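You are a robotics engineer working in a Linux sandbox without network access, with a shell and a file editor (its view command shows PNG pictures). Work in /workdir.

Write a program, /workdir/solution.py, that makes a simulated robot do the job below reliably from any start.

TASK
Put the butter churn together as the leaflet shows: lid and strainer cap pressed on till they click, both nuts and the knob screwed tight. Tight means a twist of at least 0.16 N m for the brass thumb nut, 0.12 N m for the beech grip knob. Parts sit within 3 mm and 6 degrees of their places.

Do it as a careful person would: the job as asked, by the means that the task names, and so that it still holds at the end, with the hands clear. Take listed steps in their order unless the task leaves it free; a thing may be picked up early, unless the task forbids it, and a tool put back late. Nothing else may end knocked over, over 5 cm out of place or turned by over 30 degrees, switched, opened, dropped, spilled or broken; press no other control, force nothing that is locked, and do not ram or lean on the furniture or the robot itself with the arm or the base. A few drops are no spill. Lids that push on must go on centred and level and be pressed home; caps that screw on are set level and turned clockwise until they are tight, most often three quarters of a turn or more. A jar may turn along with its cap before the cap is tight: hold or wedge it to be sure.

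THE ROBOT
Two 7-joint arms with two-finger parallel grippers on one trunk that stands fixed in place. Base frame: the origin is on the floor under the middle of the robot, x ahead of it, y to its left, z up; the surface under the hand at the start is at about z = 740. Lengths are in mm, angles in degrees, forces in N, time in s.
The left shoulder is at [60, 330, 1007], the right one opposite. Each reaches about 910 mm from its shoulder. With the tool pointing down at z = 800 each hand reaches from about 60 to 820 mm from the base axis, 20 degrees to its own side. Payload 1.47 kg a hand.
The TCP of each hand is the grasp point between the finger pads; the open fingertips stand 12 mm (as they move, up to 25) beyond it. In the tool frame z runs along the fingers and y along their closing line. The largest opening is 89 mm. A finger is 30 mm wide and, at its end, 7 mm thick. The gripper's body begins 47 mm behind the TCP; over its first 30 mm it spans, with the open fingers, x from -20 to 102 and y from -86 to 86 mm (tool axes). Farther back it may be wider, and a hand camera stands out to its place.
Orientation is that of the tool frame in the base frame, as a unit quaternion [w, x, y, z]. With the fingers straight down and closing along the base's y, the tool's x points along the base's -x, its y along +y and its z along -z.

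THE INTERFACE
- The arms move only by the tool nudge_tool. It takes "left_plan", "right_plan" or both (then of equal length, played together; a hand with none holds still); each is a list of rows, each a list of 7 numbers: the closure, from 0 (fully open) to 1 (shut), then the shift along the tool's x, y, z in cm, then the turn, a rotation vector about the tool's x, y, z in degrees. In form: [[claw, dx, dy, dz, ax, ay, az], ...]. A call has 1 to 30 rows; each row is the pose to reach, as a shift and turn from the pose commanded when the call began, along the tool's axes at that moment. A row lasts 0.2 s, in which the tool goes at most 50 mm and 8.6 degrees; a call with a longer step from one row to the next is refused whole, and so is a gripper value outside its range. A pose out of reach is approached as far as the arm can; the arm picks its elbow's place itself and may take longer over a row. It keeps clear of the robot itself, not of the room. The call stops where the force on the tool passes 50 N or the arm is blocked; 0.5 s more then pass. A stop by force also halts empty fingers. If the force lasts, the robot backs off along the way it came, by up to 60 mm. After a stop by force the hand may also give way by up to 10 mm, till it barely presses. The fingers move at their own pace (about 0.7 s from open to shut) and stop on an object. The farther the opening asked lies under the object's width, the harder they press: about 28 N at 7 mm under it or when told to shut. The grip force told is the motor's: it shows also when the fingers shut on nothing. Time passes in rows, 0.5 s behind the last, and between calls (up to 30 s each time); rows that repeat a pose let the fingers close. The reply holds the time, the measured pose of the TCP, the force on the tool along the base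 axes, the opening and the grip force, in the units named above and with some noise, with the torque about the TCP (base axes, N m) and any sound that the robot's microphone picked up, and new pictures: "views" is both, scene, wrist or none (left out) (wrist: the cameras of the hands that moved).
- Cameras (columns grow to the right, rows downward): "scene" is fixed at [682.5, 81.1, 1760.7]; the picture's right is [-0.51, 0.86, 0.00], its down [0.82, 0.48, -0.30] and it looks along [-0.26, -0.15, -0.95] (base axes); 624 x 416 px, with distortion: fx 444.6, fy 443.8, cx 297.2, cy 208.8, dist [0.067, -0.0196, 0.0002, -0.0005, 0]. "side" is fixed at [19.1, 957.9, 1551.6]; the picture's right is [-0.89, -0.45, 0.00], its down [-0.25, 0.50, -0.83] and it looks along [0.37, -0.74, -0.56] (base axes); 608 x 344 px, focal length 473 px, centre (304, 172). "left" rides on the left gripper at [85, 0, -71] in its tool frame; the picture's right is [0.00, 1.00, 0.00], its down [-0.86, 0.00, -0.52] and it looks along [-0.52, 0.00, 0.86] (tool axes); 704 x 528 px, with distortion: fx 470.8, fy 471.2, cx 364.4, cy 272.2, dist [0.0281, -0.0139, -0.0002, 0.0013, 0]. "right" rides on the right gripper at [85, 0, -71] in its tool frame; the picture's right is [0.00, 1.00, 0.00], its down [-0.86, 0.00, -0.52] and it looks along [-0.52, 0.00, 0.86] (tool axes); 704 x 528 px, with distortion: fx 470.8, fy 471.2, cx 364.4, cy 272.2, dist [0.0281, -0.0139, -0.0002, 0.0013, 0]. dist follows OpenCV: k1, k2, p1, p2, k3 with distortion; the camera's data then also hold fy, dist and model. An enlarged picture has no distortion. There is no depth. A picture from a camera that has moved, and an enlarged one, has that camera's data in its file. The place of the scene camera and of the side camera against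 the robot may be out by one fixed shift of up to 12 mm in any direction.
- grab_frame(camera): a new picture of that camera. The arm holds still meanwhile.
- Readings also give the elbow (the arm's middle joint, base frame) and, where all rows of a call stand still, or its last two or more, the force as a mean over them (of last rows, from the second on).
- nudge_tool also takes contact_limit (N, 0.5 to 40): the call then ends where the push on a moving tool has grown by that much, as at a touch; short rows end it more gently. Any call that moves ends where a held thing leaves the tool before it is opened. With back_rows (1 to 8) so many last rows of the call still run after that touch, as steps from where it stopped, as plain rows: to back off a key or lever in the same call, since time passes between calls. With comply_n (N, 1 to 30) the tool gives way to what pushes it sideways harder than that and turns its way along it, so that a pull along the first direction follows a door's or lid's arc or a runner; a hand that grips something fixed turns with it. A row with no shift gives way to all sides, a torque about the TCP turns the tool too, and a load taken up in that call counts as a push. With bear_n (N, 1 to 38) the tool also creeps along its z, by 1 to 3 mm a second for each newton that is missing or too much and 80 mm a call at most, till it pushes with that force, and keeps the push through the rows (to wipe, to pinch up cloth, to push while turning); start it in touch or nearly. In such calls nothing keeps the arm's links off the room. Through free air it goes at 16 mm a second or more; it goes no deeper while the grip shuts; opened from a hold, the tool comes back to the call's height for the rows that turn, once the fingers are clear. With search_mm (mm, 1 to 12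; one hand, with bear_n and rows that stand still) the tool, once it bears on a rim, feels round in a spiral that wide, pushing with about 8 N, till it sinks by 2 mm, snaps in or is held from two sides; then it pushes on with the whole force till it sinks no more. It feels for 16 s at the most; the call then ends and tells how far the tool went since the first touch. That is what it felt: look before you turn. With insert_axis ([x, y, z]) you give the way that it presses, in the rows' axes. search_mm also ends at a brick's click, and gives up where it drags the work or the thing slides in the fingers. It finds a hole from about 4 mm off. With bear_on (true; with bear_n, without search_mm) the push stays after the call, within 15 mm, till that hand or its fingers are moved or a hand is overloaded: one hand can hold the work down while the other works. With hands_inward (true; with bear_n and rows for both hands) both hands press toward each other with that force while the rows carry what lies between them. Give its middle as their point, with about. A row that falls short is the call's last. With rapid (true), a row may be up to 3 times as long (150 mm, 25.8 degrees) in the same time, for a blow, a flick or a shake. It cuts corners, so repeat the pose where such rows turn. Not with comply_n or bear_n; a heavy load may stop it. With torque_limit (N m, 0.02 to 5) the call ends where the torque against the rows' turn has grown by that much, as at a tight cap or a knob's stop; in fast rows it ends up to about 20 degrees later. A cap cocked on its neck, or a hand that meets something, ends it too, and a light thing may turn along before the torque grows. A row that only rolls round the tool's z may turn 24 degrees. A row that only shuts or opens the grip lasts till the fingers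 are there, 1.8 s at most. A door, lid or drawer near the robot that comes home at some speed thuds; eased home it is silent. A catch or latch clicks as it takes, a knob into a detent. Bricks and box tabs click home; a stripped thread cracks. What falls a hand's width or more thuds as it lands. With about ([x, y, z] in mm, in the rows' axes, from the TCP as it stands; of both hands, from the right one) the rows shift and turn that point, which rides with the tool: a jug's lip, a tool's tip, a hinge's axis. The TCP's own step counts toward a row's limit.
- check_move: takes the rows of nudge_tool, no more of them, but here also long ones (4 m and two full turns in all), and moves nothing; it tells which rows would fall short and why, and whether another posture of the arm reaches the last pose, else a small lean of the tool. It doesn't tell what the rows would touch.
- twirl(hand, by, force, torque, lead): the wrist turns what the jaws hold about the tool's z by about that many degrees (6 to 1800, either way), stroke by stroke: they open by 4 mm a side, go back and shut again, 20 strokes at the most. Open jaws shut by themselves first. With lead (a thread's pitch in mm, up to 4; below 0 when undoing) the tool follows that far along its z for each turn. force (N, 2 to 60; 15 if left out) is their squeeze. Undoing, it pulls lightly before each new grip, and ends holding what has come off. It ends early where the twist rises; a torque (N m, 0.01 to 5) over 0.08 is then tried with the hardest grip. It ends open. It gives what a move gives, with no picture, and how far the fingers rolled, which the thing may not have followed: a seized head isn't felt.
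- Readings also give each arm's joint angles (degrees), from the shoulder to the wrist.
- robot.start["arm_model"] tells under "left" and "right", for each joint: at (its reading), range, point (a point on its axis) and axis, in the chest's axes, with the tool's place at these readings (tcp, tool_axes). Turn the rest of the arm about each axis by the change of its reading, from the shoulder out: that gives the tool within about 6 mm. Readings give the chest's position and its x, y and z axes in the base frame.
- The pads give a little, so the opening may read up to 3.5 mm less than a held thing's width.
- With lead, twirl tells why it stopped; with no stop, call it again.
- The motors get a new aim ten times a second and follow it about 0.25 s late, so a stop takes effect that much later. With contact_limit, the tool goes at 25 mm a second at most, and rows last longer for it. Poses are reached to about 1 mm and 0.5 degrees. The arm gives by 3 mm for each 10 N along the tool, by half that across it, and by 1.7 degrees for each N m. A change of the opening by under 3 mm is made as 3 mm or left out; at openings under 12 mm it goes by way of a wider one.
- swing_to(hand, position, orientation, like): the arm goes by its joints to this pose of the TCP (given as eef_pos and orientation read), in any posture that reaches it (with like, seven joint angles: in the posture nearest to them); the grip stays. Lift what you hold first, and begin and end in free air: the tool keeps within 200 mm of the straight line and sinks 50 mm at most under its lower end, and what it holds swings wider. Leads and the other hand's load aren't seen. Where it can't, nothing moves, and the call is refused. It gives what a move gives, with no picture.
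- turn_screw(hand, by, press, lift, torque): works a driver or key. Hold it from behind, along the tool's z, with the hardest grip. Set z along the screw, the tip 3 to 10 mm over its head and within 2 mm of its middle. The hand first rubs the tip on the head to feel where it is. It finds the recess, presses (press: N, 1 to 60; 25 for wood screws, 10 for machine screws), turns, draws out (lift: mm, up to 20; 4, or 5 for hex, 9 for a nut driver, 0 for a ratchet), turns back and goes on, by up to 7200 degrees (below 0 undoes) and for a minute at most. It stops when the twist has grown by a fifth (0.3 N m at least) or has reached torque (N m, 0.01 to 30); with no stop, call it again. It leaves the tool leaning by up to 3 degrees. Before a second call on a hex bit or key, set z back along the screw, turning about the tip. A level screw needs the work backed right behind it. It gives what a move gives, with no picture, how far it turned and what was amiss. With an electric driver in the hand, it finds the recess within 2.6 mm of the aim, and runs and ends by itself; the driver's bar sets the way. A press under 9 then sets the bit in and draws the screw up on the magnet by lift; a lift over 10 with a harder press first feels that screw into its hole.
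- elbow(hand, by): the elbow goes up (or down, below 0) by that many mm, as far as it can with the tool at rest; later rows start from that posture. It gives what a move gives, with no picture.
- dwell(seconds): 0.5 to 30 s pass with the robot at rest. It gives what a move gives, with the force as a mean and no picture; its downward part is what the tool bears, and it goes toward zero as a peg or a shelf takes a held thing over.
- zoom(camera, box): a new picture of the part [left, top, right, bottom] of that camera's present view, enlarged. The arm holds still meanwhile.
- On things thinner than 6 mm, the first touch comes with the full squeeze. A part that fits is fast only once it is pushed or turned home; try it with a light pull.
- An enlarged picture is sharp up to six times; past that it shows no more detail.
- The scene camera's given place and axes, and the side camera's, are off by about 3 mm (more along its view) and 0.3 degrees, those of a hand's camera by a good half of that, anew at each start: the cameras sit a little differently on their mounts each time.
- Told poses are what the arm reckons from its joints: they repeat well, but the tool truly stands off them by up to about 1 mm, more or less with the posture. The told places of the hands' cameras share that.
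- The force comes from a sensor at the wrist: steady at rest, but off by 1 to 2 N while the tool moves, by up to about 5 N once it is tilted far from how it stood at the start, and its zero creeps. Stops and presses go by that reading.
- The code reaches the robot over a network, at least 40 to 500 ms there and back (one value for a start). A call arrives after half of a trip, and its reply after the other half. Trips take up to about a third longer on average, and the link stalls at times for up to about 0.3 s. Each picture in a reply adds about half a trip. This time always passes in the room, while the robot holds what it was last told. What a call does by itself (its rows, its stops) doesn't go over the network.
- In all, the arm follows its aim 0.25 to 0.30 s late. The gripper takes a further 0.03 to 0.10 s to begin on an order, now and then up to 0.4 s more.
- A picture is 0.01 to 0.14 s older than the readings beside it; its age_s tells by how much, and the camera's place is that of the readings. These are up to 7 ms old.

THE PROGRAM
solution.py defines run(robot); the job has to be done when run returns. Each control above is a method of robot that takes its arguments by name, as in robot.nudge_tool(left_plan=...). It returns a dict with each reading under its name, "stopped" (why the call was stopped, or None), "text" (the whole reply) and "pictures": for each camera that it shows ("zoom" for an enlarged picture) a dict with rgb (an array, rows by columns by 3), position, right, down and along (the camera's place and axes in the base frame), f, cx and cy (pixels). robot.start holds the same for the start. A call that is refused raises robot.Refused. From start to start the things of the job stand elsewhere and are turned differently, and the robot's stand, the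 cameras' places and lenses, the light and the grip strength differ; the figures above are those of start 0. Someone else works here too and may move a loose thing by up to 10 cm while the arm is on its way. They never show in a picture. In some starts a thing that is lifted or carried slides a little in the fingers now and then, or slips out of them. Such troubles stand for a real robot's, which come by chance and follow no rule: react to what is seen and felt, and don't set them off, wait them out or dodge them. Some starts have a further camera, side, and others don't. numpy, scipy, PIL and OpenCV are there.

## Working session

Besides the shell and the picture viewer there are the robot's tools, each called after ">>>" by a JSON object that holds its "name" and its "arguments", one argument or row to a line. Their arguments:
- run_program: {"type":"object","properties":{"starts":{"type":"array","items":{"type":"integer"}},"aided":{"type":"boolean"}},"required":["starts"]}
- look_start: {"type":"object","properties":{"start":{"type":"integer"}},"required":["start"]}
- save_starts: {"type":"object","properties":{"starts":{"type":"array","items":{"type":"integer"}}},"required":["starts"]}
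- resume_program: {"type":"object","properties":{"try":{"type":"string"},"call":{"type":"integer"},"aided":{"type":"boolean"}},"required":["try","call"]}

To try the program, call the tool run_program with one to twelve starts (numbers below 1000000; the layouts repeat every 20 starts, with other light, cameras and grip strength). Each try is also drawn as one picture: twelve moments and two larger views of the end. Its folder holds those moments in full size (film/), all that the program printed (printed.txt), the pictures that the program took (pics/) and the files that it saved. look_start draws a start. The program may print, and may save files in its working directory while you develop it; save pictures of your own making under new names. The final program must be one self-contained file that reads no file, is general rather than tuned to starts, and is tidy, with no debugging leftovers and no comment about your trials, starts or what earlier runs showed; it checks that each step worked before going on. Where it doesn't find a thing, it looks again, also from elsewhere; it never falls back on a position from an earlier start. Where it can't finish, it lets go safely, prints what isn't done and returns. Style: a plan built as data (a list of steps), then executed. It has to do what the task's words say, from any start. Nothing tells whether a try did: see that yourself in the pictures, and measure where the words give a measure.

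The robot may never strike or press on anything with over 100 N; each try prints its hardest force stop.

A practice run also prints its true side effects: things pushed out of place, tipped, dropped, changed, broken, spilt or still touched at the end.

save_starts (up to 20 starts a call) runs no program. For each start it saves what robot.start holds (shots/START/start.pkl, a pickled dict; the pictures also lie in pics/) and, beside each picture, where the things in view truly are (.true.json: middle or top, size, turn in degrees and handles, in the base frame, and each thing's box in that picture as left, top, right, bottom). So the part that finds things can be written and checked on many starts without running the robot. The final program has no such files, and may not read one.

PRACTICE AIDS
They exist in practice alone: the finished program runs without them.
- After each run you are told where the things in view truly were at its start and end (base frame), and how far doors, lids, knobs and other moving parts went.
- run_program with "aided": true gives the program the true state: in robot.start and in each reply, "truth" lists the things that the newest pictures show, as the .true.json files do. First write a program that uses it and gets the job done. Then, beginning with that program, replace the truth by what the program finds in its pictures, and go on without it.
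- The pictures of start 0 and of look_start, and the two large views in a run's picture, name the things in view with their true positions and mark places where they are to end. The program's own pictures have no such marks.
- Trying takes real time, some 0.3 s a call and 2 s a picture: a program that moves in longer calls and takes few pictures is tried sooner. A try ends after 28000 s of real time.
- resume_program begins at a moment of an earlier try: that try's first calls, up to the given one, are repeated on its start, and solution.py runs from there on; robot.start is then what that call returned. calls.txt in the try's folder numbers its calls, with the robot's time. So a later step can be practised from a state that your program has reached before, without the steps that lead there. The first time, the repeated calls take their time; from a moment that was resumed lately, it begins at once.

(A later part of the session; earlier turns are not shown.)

>>> {"name": "run_program", "arguments": {
  "starts": [243,244,245,246,247,248]
}}

```text
start 243: the program ran to its end; ended at 1180 s after 560 calls; force stops 0; side effects: none; picture: runs/082_start243/film.png
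truly, at the start (base frame, mm): glass churn jar middle [519.0, 27.0, 811.0], turned -104.0 degrees; beech dasher middle [393.0, 186.0, 828.0], turned -77.0 degrees; brass washer middle [629.0, -327.0, 755.0], turned -78.0 degrees; brass pinion middle [367.0, -34.0, 748.0], turned -110.0 degrees; crank wheel middle [636.0, -176.0, 795.0], turned -94.0 degrees; red bearing bar middle [551.0, -129.0, 749.0], turned 19.0 degrees; red churn lid middle [614.0, 208.0, 786.0], turned -80.0 degrees; brass thumb nut middle [482.0, -278.0, 748.0], turned -101.0 degrees; brass thumb nut middle [531.0, -273.0, 748.0], turned -112.0 degrees; white strainer cap middle [442.0, 301.0, 748.0], turned -60.0 degrees; beech grip knob middle [514.0, 398.0, 768.0], turned -64.0 degrees; dasher block middle [393.0, 186.0, 753.0], turned -97.0 degrees
truly, at the end (base frame, mm): glass churn jar middle [520.0, 27.0, 811.0], turned -103.0 degrees; beech dasher middle [520.0, 27.0, 830.0], turned -88.0 degrees; brass washer middle [520.0, 28.0, 892.0], turned 2.0 degrees; brass pinion middle [521.0, 27.0, 901.0], turned -88.0 degrees; crank wheel middle [522.0, -40.0, 925.0], turned 8.0 degrees; red bearing bar middle [522.0, -26.0, 951.0], turned 92.0 degrees; red churn lid middle [520.0, 23.0, 917.0], turned -88.0 degrees; brass thumb nut middle [546.0, -25.0, 960.0], turned -139.0 degrees; brass thumb nut middle [498.0, -26.0, 960.0], turned -146.0 degrees; white strainer cap middle [484.0, 40.0, 895.0], turned 77.0 degrees; beech grip knob middle [531.0, 62.0, 914.0], turned 63.0 degrees; dasher block middle [393.0, 186.0, 753.0], turned -97.0 degrees; washer rest middle [629.0, -327.0, 747.0], turned -78.0 degrees
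The first nut is tight at 0.24 N m.
The second nut is tight at 0.25 N m.
The knob is tight at 0.20 N m.
The churn is put together.

start 244: the program ran to its end; ended at 1298 s after 744 calls; force stops 0; side effects: none; picture: runs/082_start244/film.png
truly, at the start (base frame, mm): glass churn jar middle [481.0, 15.0, 811.0], turned -92.0 degrees; beech dasher middle [383.0, 223.0, 828.0], turned -80.0 degrees; brass washer middle [607.0, -257.0, 755.0], turned -105.0 degrees; brass pinion middle [456.0, -95.0, 748.0], turned -99.0 degrees; crank wheel middle [565.0, -127.0, 795.0], turned -112.0 degrees; red bearing bar middle [388.0, -164.0, 749.0], turned 15.0 degrees; red churn lid middle [625.0, 304.0, 786.0], turned -90.0 degrees; brass thumb nut middle [465.0, -250.0, 748.0], turned -98.0 degrees; brass thumb nut middle [399.0, -326.0, 748.0], turned -115.0 degrees; white strainer cap middle [505.0, 296.0, 748.0], turned -119.0 degrees; beech grip knob middle [406.0, 329.0, 768.0], turned -86.0 degrees; dasher block middle [383.0, 223.0, 753.0], turned -100.0 degrees; washer rest middle [607.0, -257.0, 747.0], turned -105.0 degrees; leaflet middle [788.0, 9.0, 873.0], turned -85.0 degrees
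truly, at the end (base frame, mm): glass churn jar middle [482.0, 16.0, 811.0], turned -94.0 degrees; beech dasher middle [482.0, 16.0, 830.0], turned -92.0 degrees; brass washer middle [482.0, 16.0, 892.0], turned -19.0 degrees; brass pinion middle [482.0, 16.0, 901.0], turned 88.0 degrees; crank wheel middle [478.0, -51.0, 925.0], turned -4.0 degrees; red bearing bar middle [479.0, -36.0, 951.0], turned -94.0 degrees; red churn lid middle [482.0, 11.0, 917.0], turned -94.0 degrees; brass thumb nut middle [455.0, -35.0, 960.0], turned -140.0 degrees; brass thumb nut middle [502.0, -39.0, 960.0], turned -149.0 degrees; white strainer cap middle [448.0, 32.0, 895.0], turned 13.0 degrees; beech grip knob middle [496.0, 49.0, 914.0], turned 86.0 degrees; dasher block middle [383.0, 223.0, 753.0], turned -100.0 degrees; washer rest middle [607.0, -257.0, 747.0], turned -105.0 degrees
The first nut is tight at 0.23 N m.
The second nut is tight at 0.24 N m.
Trouble: the knob cannot be made out in the fingers.
Trouble: the knob does not go onto its seat.
Trouble: the knob slipped out of the fingers.
The knob is tight at 0.21 N m.
The churn is put together.

start 245: the program ran to its end; ended at 1108 s after 563 calls; force stops 0; side effects: none; picture: runs/082_start245/film.png
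truly, at the start (base frame, mm): glass churn jar middle [462.0, 33.0, 811.0], turned -92.0 degrees; beech dasher middle [443.0, 157.0, 828.0], turned -76.0 degrees; brass washer middle [616.0, -301.0, 755.0], turned -98.0 degrees; brass pinion middle [393.0, -83.0, 748.0], turned -101.0 degrees; crank wheel middle [628.0, -144.0, 795.0], turned -68.0 degrees; red bearing bar middle [533.0, -142.0, 749.0], turned 15.0 degrees; red churn lid middle [596.0, 242.0, 786.0], turned -98.0 degrees; brass thumb nut middle [449.0, -193.0, 748.0], turned -96.0 degrees; brass thumb nut middle [528.0, -256.0, 748.0], turned -117.0 degrees; white strainer cap middle [429.0, 301.0, 748.0], turned -107.0 degrees; beech grip knob middle [603.0, 363.0, 768.0], turned -81.0 degrees; dasher block middle [443.0, 157.0, 753.0], turned -96.0 degrees; washer rest middle [616.0, -301.0, 747.0], turned -98.0 degrees
truly, at the end (base frame, mm): glass churn jar middle [462.0, 33.0, 811.0], turned -92.0 degrees; beech dasher middle [462.0, 33.0, 830.0], turned -89.0 degrees; brass washer middle [463.0, 32.0, 892.0], turned -14.0 degrees; brass pinion middle [463.0, 32.0, 901.0], turned 90.0 degrees; crank wheel middle [461.0, -35.0, 925.0], turned 0.0 degrees; red bearing bar middle [462.0, -20.0, 951.0], turned 89.0 degrees; red churn lid middle [462.0, 28.0, 917.0], turned -91.0 degrees; brass thumb nut middle [437.0, -20.0, 960.0], turned 16.0 degrees; brass thumb nut middle [485.0, -21.0, 960.0], turned -151.0 degrees; white strainer cap middle [428.0, 47.0, 895.0], turned 24.0 degrees; beech grip knob middle [475.0, 66.0, 914.0], turned 36.0 degrees; dasher block middle [443.0, 157.0, 753.0], turned -96.0 degrees; washer rest middle [616.0, -301.0, 747.0], turned -98.0 degrees
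Trouble: the first nut is not between the fingers.
The first nut is tight at 0.26 N m.
The second nut is tight at 0.24 N m.
The knob is tight at 0.20 N m.
The churn is put together.

start 246: the program ran to its end; ended at 1322 s after 679 calls; force stops 0; side effects: none; picture: runs/082_start246/film.png
truly, at the start (base frame, mm): glass churn jar middle [522.0, -12.0, 811.0], turned -74.0 degrees; beech dasher middle [412.0, 182.0, 828.0], turned -34.0 degrees; brass washer middle [737.0, -296.0, 755.0], turned -80.0 degrees; brass pinion middle [402.0, -29.0, 748.0], turned -63.0 degrees; crank wheel middle [619.0, -201.0, 795.0], turned -75.0 degrees; red bearing bar middle [384.0, -225.0, 749.0], turned 21.0 degrees; red churn lid middle [611.0, 233.0, 786.0], turned -115.0 degrees; brass thumb nut middle [386.0, -156.0, 748.0], turned -62.0 degrees; brass thumb nut middle [543.0, -350.0, 748.0], turned -126.0 degrees; white strainer cap middle [436.0, 360.0, 748.0], turned -103.0 degrees; beech grip knob middle [584.0, 373.0, 768.0], turned -66.0 degrees; dasher block middle [412.0, 182.0, 753.0], turned -54.0 degrees
truly, at the end (base frame, mm): glass churn jar middle [521.0, -10.0, 811.0], turned -74.0 degrees; beech dasher middle [521.0, -9.0, 830.0], turned 0.0 degrees; brass washer middle [522.0, -10.0, 892.0], turned -19.0 degrees; brass pinion middle [522.0, -10.0, 901.0], turned -90.0 degrees; crank wheel middle [519.0, -77.0, 925.0], turned 0.0 degrees; red bearing bar middle [519.0, -62.0, 951.0], turned 87.0 degrees; red churn lid middle [521.0, -14.0, 917.0], turned -92.0 degrees; brass thumb nut middle [543.0, -63.0, 960.0], turned -74.0 degrees; brass thumb nut middle [495.0, -62.0, 960.0], turned -164.0 degrees; white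 strainer cap middle [487.0, 6.0, 895.0], turned 42.0 degrees; beech grip knob middle [535.0, 24.0, 914.0], turned 10.0 degrees; dasher block middle [412.0, 183.0, 753.0], turned -54.0 degrees
The first nut is tight at 0.25 N m.
The second nut is tight at 0.24 N m.
Trouble: the knob slipped out of the fingers.
Trouble: the knob slipped out of the fingers.
The knob is tight at 0.20 N m.
The churn is put together.

start 247: the program ran to its end; ended at 1233 s after 603 calls; force stops 0; side effects: none; picture: runs/082_start247/film.png
truly, at the start (base frame, mm): glass churn jar middle [512.0, 25.0, 811.0], turned -62.0 degrees; beech dasher middle [427.0, 218.0, 828.0], turned -54.0 degrees; brass washer middle [614.0, -311.0, 755.0], turned -110.0 degrees; brass pinion middle [416.0, -173.0, 748.0], turned -51.0 degrees; crank wheel middle [603.0, -167.0, 795.0], turned -74.0 degrees; red bearing bar middle [440.0, -288.0, 749.0], turned 33.0 degrees; red churn lid middle [614.0, 217.0, 786.0], turned -82.0 degrees; brass thumb nut middle [483.0, -202.0, 748.0], turned -114.0 degrees; brass thumb nut middle [553.0, -308.0, 748.0], turned -104.0 degrees; white strainer cap middle [422.0, 350.0, 748.0], turned -108.0 degrees; beech grip knob middle [588.0, 382.0, 768.0], turned -116.0 degrees; dasher block middle [427.0, 218.0, 753.0], turned -74.0 degrees; washer rest middle [614.0, -311.0, 747.0], turned -110.0 degrees
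truly, at the end (base frame, mm): glass churn jar middle [512.0, 25.0, 811.0], turned -62.0 degrees; beech dasher middle [512.0, 25.0, 830.0], turned 1.0 degrees; brass washer middle [512.0, 25.0, 892.0], turned -16.0 degrees; brass pinion middle [512.0, 25.0, 901.0], turned 1.0 degrees; crank wheel middle [512.0, -42.0, 925.0], turned 175.0 degrees; red bearing bar middle [512.0, -27.0, 951.0], turned 89.0 degrees; red churn lid middle [512.0, 20.0, 917.0], turned -90.0 degrees; brass thumb nut middle [536.0, -28.0, 960.0], turned -152.0 degrees; brass thumb nut middle [488.0, -28.0, 960.0], turned 154.0 degrees; white strainer cap middle [477.0, 39.0, 895.0], turned 25.0 degrees; beech grip knob middle [524.0, 59.0, 914.0], turned 11.0 degrees; dasher block middle [427.0, 218.0, 753.0], turned -74.0 degrees; washer rest middle [614.0, -311.0, 747.0], turned -110.0 degrees
Trouble: the first nut is not between the fingers.
The first nut is tight at 0.25 N m.
The second nut is tight at 0.23 N m.
The knob is tight at 0.21 N m.
The churn is put together.

start 248: the program ran to its end; ended at 1655 s after 761 calls; force stops 0; side effects: none; picture: runs/082_start248/film.png
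truly, at the start (base frame, mm): glass churn jar middle [477.0, 34.0, 811.0], turned -81.0 degrees; beech dasher middle [430.0, 228.0, 828.0], turned -98.0 degrees; brass washer middle [639.0, -345.0, 755.0], turned -65.0 degrees; brass pinion middle [435.0, -122.0, 748.0], turned -71.0 degrees; crank wheel middle [610.0, -170.0, 795.0], turned -59.0 degrees; red bearing bar middle [514.0, -129.0, 749.0], turned -10.0 degrees; red churn lid middle [596.0, 190.0, 786.0], turned -80.0 degrees; brass thumb nut middle [508.0, -266.0, 748.0], turned -73.0 degrees; brass thumb nut middle [483.0, -354.0, 748.0], turned -121.0 degrees; white strainer cap middle [534.0, 296.0, 748.0], turned -78.0 degrees; beech grip knob middle [585.0, 322.0, 768.0], turned -99.0 degrees; dasher block middle [430.0, 228.0, 753.0], turned -118.0 degrees
truly, at the end (base frame, mm): glass churn jar middle [476.0, 34.0, 811.0], turned -82.0 degrees; beech dasher middle [476.0, 34.0, 830.0], turned -89.0 degrees; brass washer middle [476.0, 34.0, 892.0], turned -14.0 degrees; brass pinion middle [477.0, 34.0, 901.0], turned -179.0 degrees; crank wheel middle [477.0, -33.0, 925.0], turned 12.0 degrees; red bearing bar middle [477.0, -19.0, 951.0], turned 91.0 degrees; red churn lid middle [476.0, 29.0, 917.0], turned -89.0 degrees; brass thumb nut middle [453.0, -19.0, 960.0], turned -110.0 degrees; brass thumb nut middle [501.0, -18.0, 960.0], turned -161.0 degrees; white strainer cap middle [441.0, 48.0, 895.0], turned -3.0 degrees; beech grip knob middle [488.0, 68.0, 914.0], turned 28.0 degrees; dasher block middle [430.0, 229.0, 753.0], turned -118.0 degrees; washer rest middle [639.0, -345.0, 747.0], turned -65.0 degrees
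The first nut is tight at 0.18 N m.
The second nut is tight at 0.22 N m.
The knob is tight at 0.18 N m.
The churn is put together.
```

```bash
cd /workdir; diff solution.py final_candidate_6.py && echo same; ls runs | tail -8; for s in 243 244 245 246 247 248; do echo == $s; cat runs/082_start$s/printed.txt; done; ls runs/082_start244/film
```

```text
same
080_start240
081_start240
082_start243
082_start244
082_start245
082_start246
082_start247
082_start248
== 243
The first nut is tight at 0.24 N m.
The second nut is tight at 0.25 N m.
The knob is tight at 0.20 N m.
The churn is put together.
== 244
The first nut is tight at 0.23 N m.
The second nut is tight at 0.24 N m.
Trouble: the knob cannot be made out in the fingers.
Trouble: the knob does not go onto its seat.
Trouble: the knob slipped out of the fingers.
The knob is tight at 0.21 N m.
The churn is put together.
== 245
Trouble: the first nut is not between the fingers.
The first nut is tight at 0.26 N m.
The second nut is tight at 0.24 N m.
The knob is tight at 0.20 N m.
The churn is put together.
== 246
The first nut is tight at 0.25 N m.
The second nut is tight at 0.24 N m.
Trouble: the knob slipped out of the fingers.
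Trouble: the knob slipped out of the fingers.
The knob is tight at 0.20 N m.
The churn is put together.
== 247
Trouble: the first nut is not between the fingers.
The first nut is tight at 0.25 N m.
The second nut is tight at 0.23 N m.
The knob is tight at 0.21 N m.
The churn is put together.
== 248
The first nut is tight at 0.18 N m.
The second nut is tight at 0.22 N m.
The knob is tight at 0.18 N m.
The churn is put together.
00_0s.png
01_39s.png
02_91s.png
03_128s.png
04_210s.png
05_300s.png
06_464s.png
07_641s.png
08_790s.png
09_925s.png
10_1144s.png
11_1298s.png
```

View /workdir/runs/082_start244/film.png

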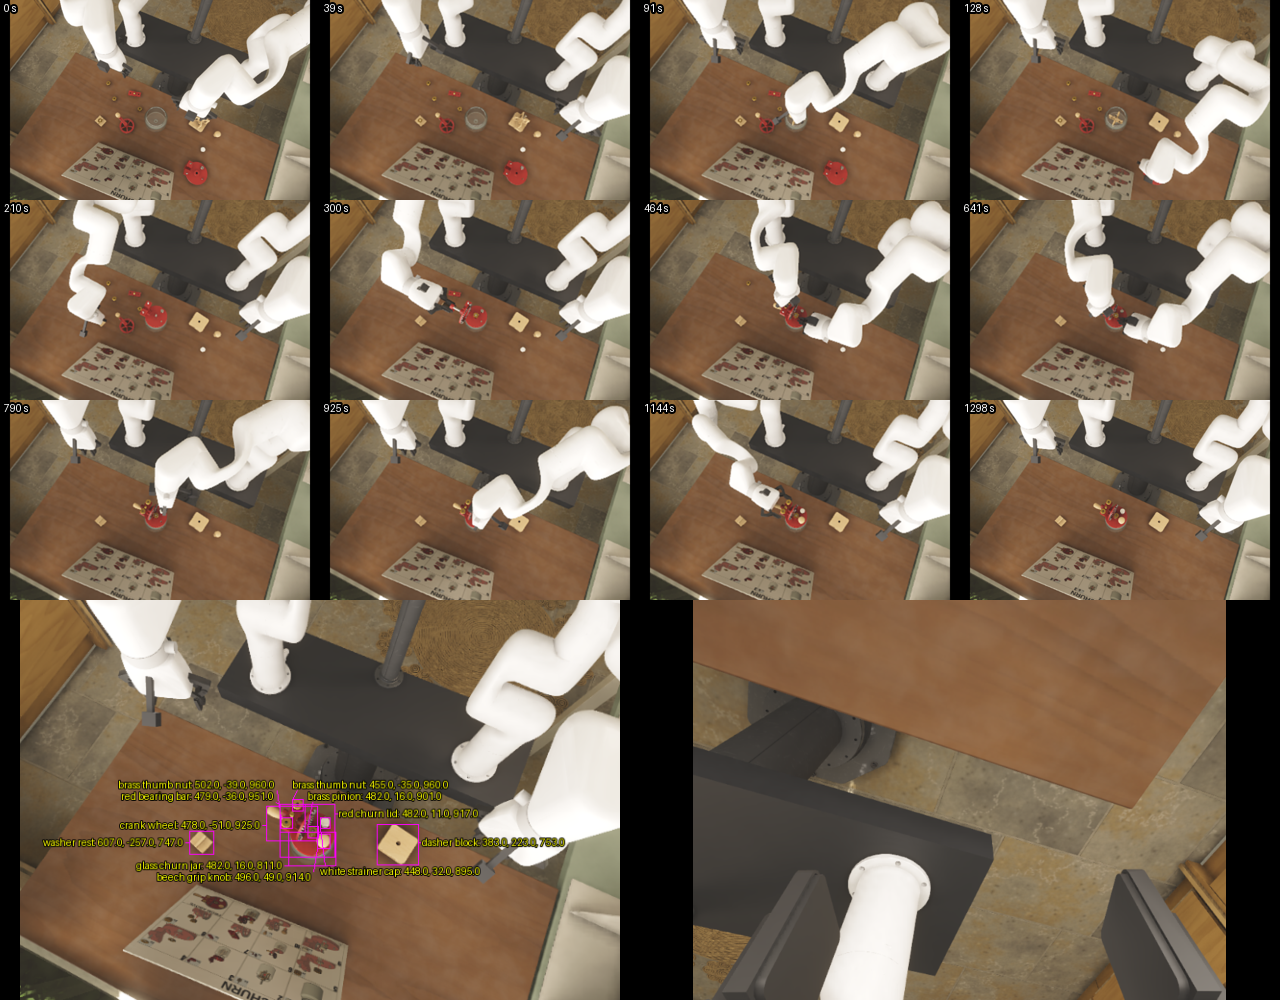

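>>> {"name": "run_program", "arguments": {
  "starts": [249,250,251,252]
}}

```text
start 249: the program ran to its end; ended at 1016 s after 547 calls; force stops 0; side effects: none; picture: runs/083_start249/film.png
truly, at the start (base frame, mm): glass churn jar middle [478.0, 3.0, 811.0], turned -90.0 degrees; beech dasher middle [388.0, 175.0, 828.0], turned -88.0 degrees; brass washer middle [647.0, -302.0, 755.0], turned -82.0 degrees; brass pinion middle [344.0, -104.0, 748.0], turned -108.0 degrees; crank wheel middle [621.0, -123.0, 795.0], turned -80.0 degrees; red bearing bar middle [507.0, -143.0, 749.0], turned 17.0 degrees; red churn lid middle [609.0, 221.0, 786.0], turned -91.0 degrees; brass thumb nut middle [406.0, -190.0, 748.0], turned -108.0 degrees; brass thumb nut middle [536.0, -264.0, 748.0], turned -71.0 degrees; white strainer cap middle [507.0, 245.0, 748.0], turned -96.0 degrees; beech grip knob middle [586.0, 319.0, 768.0], turned -103.0 degrees; dasher block middle [388.0, 175.0, 753.0], turned -108.0 degrees
truly, at the end (base frame, mm): glass churn jar middle [479.0, 4.0, 811.0], turned -92.0 degrees; beech dasher middle [479.0, 4.0, 830.0], turned -95.0 degrees; brass washer middle [479.0, 4.0, 892.0], turned -14.0 degrees; brass pinion middle [479.0, 4.0, 901.0], turned 83.0 degrees; crank wheel middle [477.0, -64.0, 925.0], turned 176.0 degrees; red bearing bar middle [478.0, -49.0, 951.0], turned 89.0 degrees; red churn lid middle [479.0, -1.0, 917.0], turned -91.0 degrees; brass thumb nut middle [501.0, -50.0, 960.0], turned -115.0 degrees; brass thumb nut middle [454.0, -49.0, 960.0], turned -109.0 degrees; white strainer cap middle [444.0, 19.0, 895.0], turned 38.0 degrees; beech grip knob middle [492.0, 37.0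, 914.0], turned 21.0 degrees; dasher block middle [388.0, 175.0, 753.0], turned -108.0 degrees; washer rest middle [647.0, -302.0, 747.0], turned -82.0 degrees
The first nut is tight at 0.23 N m.
The second nut is tight at 0.23 N m.
The knob is tight at 0.21 N m.
The churn is put together.

start 250: the program ran to its end; ended at 1030 s after 532 calls; force stops 0; side effects: none; picture: runs/083_start250/film.png
truly, at the start (base frame, mm): glass churn jar middle [490.0, 26.0, 811.0], turned -88.0 degrees; beech dasher middle [376.0, 220.0, 828.0], turned -61.0 degrees; brass washer middle [622.0, -249.0, 755.0], turned -102.0 degrees; brass pinion middle [474.0, -122.0, 748.0], turned -88.0 degrees; crank wheel middle [604.0, -132.0, 795.0], turned -73.0 degrees; red bearing bar middle [384.0, -198.0, 749.0], turned -11.0 degrees; red churn lid middle [629.0, 220.0, 786.0], turned -83.0 degrees; brass thumb nut middle [510.0, -251.0, 748.0], turned -101.0 degrees; brass thumb nut middle [442.0, -341.0, 748.0], turned -75.0 degrees; white strainer cap middle [588.0, 326.0, 748.0], turned -93.0 degrees; beech grip knob middle [515.0, 301.0, 768.0], turned -82.0 degrees; dasher block middle [376.0, 219.0, 753.0], turned -81.0 degrees
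truly, at the end (base frame, mm): glass churn jar middle [490.0, 26.0, 811.0], turned -89.0 degrees; beech dasher middle [490.0, 27.0, 830.0], turned 0.0 degrees; brass washer middle [490.0, 27.0, 892.0], turned 13.0 degrees; brass pinion middle [490.0, 27.0, 901.0], turned 90.0 degrees; crank wheel middle [491.0, -41.0, 925.0], turned -173.0 degrees; red bearing bar middle [491.0, -26.0, 951.0], turned -89.0 degrees; red churn lid middle [490.0, 22.0, 917.0], turned -89.0 degrees; brass thumb nut middle [467.0, -27.0, 960.0], turned -136.0 degrees; brass thumb nut middle [515.0, -26.0, 960.0], turned -110.0 degrees; white strainer cap middle [455.0, 40.0, 895.0], turned 56.0 degrees; beech grip knob middle [501.0, 61.0, 914.0], turned 38.0 degrees; dasher block middle [376.0, 219.0, 753.0], turned -81.0 degrees; washer rest middle [622.0, -249.0, 747.0], turned -102.0 degrees
The first nut is tight at 0.24 N m.
The second nut is tight at 0.24 N m.
The knob is tight at 0.34 N m.
The churn is put together.

start 251: the program ran to its end; ended at 1101 s after 608 calls; force stops 0; side effects: none; picture: runs/083_start251/film.png
truly, at the start (base frame, mm): glass churn jar middle [530.0, 54.0, 811.0], turned -110.0 degrees; beech dasher middle [447.0, 209.0, 828.0], turned -95.0 degrees; brass washer middle [559.0, -300.0, 755.0], turned -105.0 degrees; brass pinion middle [471.0, -61.0, 748.0], turned -67.0 degrees; crank wheel middle [655.0, -114.0, 795.0], turned -99.0 degrees; red bearing bar middle [359.0, -128.0, 749.0], turned 15.0 degrees; red churn lid middle [613.0, 224.0, 786.0], turned -93.0 degrees; brass thumb nut middle [594.0, -240.0, 748.0], turned -98.0 degrees; brass thumb nut middle [435.0, -245.0, 748.0], turned -100.0 degrees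; white strainer cap middle [437.0, 300.0, 748.0], turned -89.0 degrees; beech grip knob middle [653.0, 364.0, 768.0], turned -81.0 degrees; dasher block middle [447.0, 209.0, 753.0], turned -115.0 degrees; washer rest middle [559.0, -300.0, 747.0], turned -105.0 degrees
truly, at the end (base frame, mm): glass churn jar middle [529.0, 53.0, 811.0], turned -112.0 degrees; beech dasher middle [530.0, 53.0, 830.0], turned -97.0 degrees; brass washer middle [529.0, 53.0, 892.0], turned -19.0 degrees; brass pinion middle [530.0, 54.0, 901.0], turned 173.0 degrees; crank wheel middle [523.0, -14.0, 925.0], turned -3.0 degrees; red bearing bar middle [525.0, 1.0, 951.0], turned -95.0 degrees; red churn lid middle [529.0, 49.0, 917.0], turned -95.0 degrees; brass thumb nut middle [501.0, 3.0, 960.0], turned -173.0 degrees; brass thumb nut middle [548.0, -2.0, 960.0], turned -146.0 degrees; white strainer cap middle [496.0, 71.0, 895.0], turned 116.0 degrees; beech grip knob middle [544.0, 86.0, 914.0], turned 41.0 degrees; dasher block middle [447.0, 209.0, 753.0], turned -115.0 degrees; washer rest middle [559.0, -300.0, 747.0], turned -105.0 degrees
The first nut is tight at 0.22 N m.
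The second nut is tight at 0.24 N m.
The knob is tight at 0.18 N m.
The churn is put together.

start 252: the program ran to its end; ended at 1129 s after 562 calls; force stops 0; side effects: none; picture: runs/083_start252/film.png
truly, at the start (base frame, mm): glass churn jar middle [492.0, -12.0, 811.0], turned -68.0 degrees; beech dasher middle [385.0, 160.0, 828.0], turned -38.0 degrees; brass washer middle [578.0, -342.0, 755.0], turned -51.0 degrees; brass pinion middle [476.0, -150.0, 748.0], turned -81.0 degrees; crank wheel middle [610.0, -186.0, 795.0], turned -82.0 degrees; red bearing bar middle [355.0, -228.0, 749.0], turned -5.0 degrees; red churn lid middle [620.0, 263.0, 786.0], turned -92.0 degrees; brass thumb nut middle [406.0, -248.0, 748.0], turned -56.0 degrees; brass thumb nut middle [498.0, -334.0, 748.0], turned -112.0 degrees; white strainer cap middle [526.0, 320.0, 748.0], turned -69.0 degrees; beech grip knob middle [424.0, 272.0, 768.0], turned -94.0 degrees; dasher block middle [385.0, 160.0, 753.0], turned -58.0 degrees
truly, at the end (base frame, mm): glass churn jar middle [493.0, -12.0, 811.0], turned -68.0 degrees; beech dasher middle [493.0, -12.0, 830.0], turned 0.0 degrees; brass washer middle [493.0, -12.0, 892.0], turned 14.0 degrees; brass pinion middle [493.0, -12.0, 901.0], turned 87.0 degrees; crank wheel middle [492.0, -80.0, 925.0], turned 1.0 degrees; red bearing bar middle [493.0, -65.0, 951.0], turned -90.0 degrees; red churn lid middle [493.0, -17.0, 917.0], turned -90.0 degrees; brass thumb nut middle [516.0, -65.0, 960.0], turned -94.0 degrees; brass thumb nut middle [468.0, -65.0, 960.0], turned -174.0 degrees; white strainer cap middle [458.0, 2.0, 895.0], turned 67.0 degrees; beech grip knob middle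 [505.0, 22.0, 914.0], turned 25.0 degrees; dasher block middle [385.0, 160.0, 753.0], turned -58.0 degrees; washer rest middle [578.0, -342.0, 747.0], turned -51.0 degrees
Trouble: the first nut is not between the fingers.
The first nut is tight at 0.25 N m.
The second nut is tight at 0.22 N m.
The knob is tight at 0.24 N m.
The churn is put together.
```

```bash
cd /workdir; cmp solution.py final_candidate_6.py && for d in runs/082_* runs/083_*; do cmp solution.py $d/solution.py && echo "$d same: $(tail -1 $d/printed.txt) troubles=$(grep -c Trouble $d/printed.txt)"; done; grep -nE "truth|pickle|open\(|_log" solution.py; grep -n "#" solution.py | grep -iE "start|trial|run |earlier run"; ls runs/083_start252/film; python3 - <<'EOF'
import glob
from PIL import Image
ims=[Image.open(d+'/film.png').crop((20,600,620,1000)) for d in sorted(glob.glob('runs/082_*')+glob.glob('runs/083_*'))]
W,H=450,300
out=Image.new('RGB',(W*4,H*3))
for i,im in enumerate(ims): out.paste(im.resize((W,H)),(W*(i%4),H*(i//4)))
out.save('/tmp/ends.png')
EOF
```

```text
runs/082_start243 same: The churn is put together. troubles=0
runs/082_start244 same: The churn is put together. troubles=3
runs/082_start245 same: The churn is put together. troubles=1
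runs/082_start246 same: The churn is put together. troubles=2
runs/082_start247 same: The churn is put together. troubles=1
runs/082_start248 same: The churn is put together. troubles=0
runs/083_start249 same: The churn is put together. troubles=0
runs/083_start250 same: The churn is put together. troubles=0
runs/083_start251 same: The churn is put together. troubles=0
runs/083_start252 same: The churn is put together. troubles=1
00_0s.png
01_35s.png
02_86s.png
03_129s.png
04_181s.png
05_253s.png
06_394s.png
07_547s.png
08_675s.png
09_793s.png
10_980s.png
11_1129s.png
```

View /tmp/ends.png

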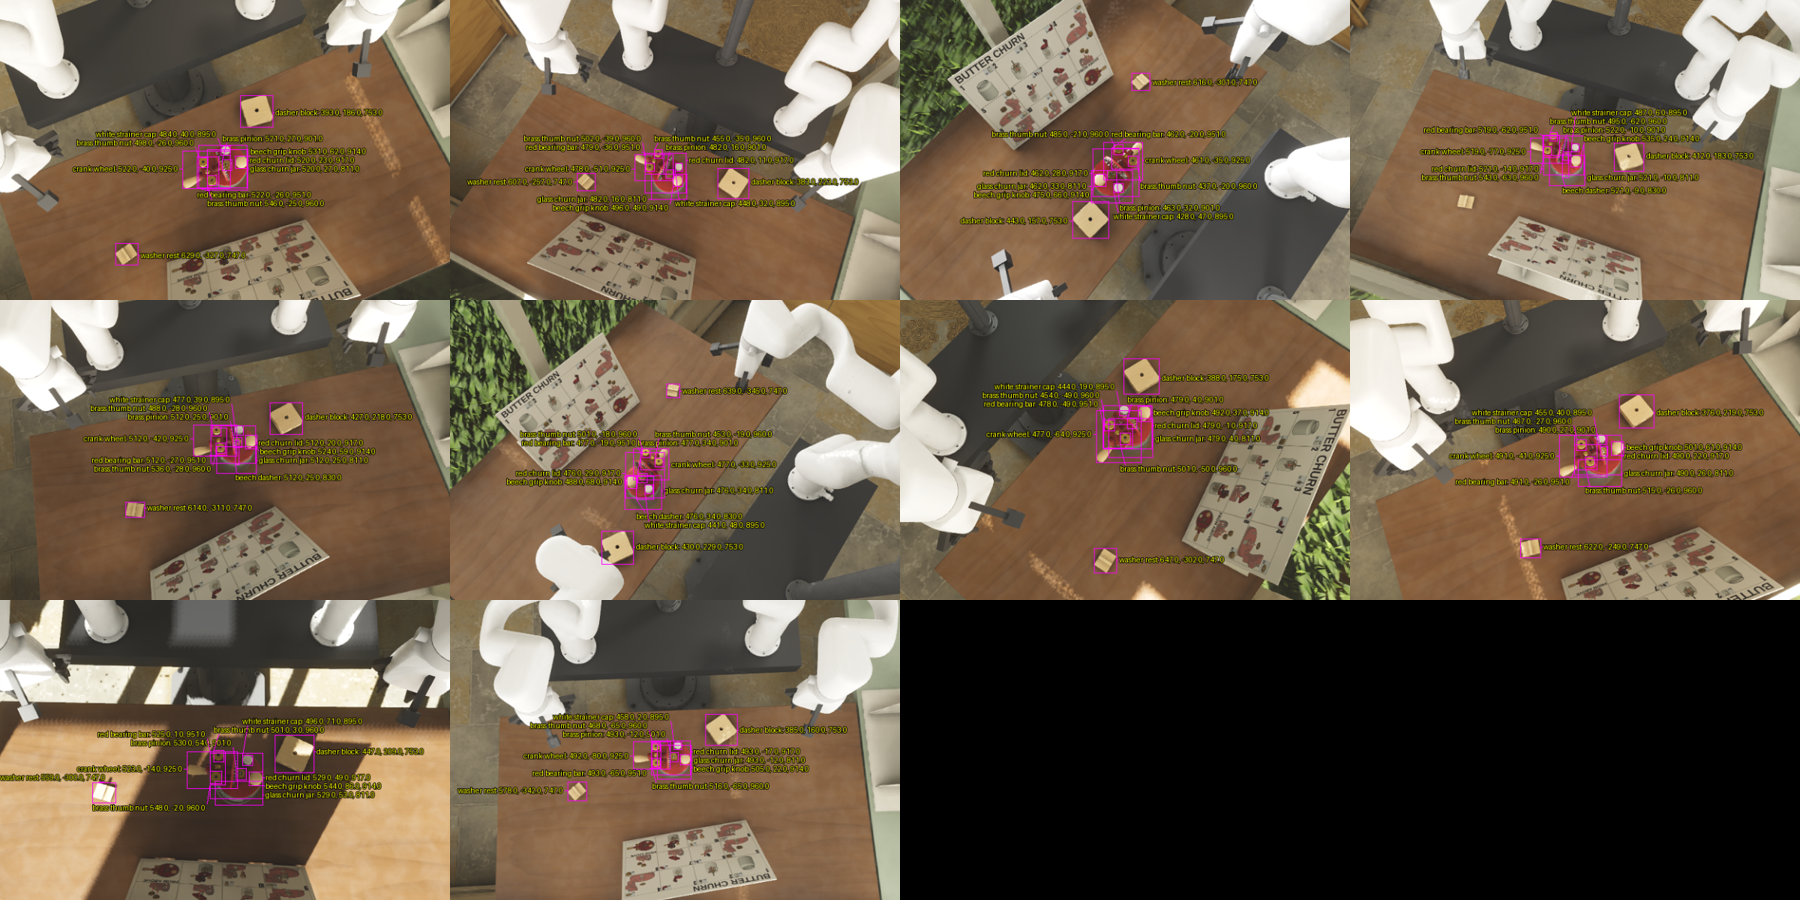

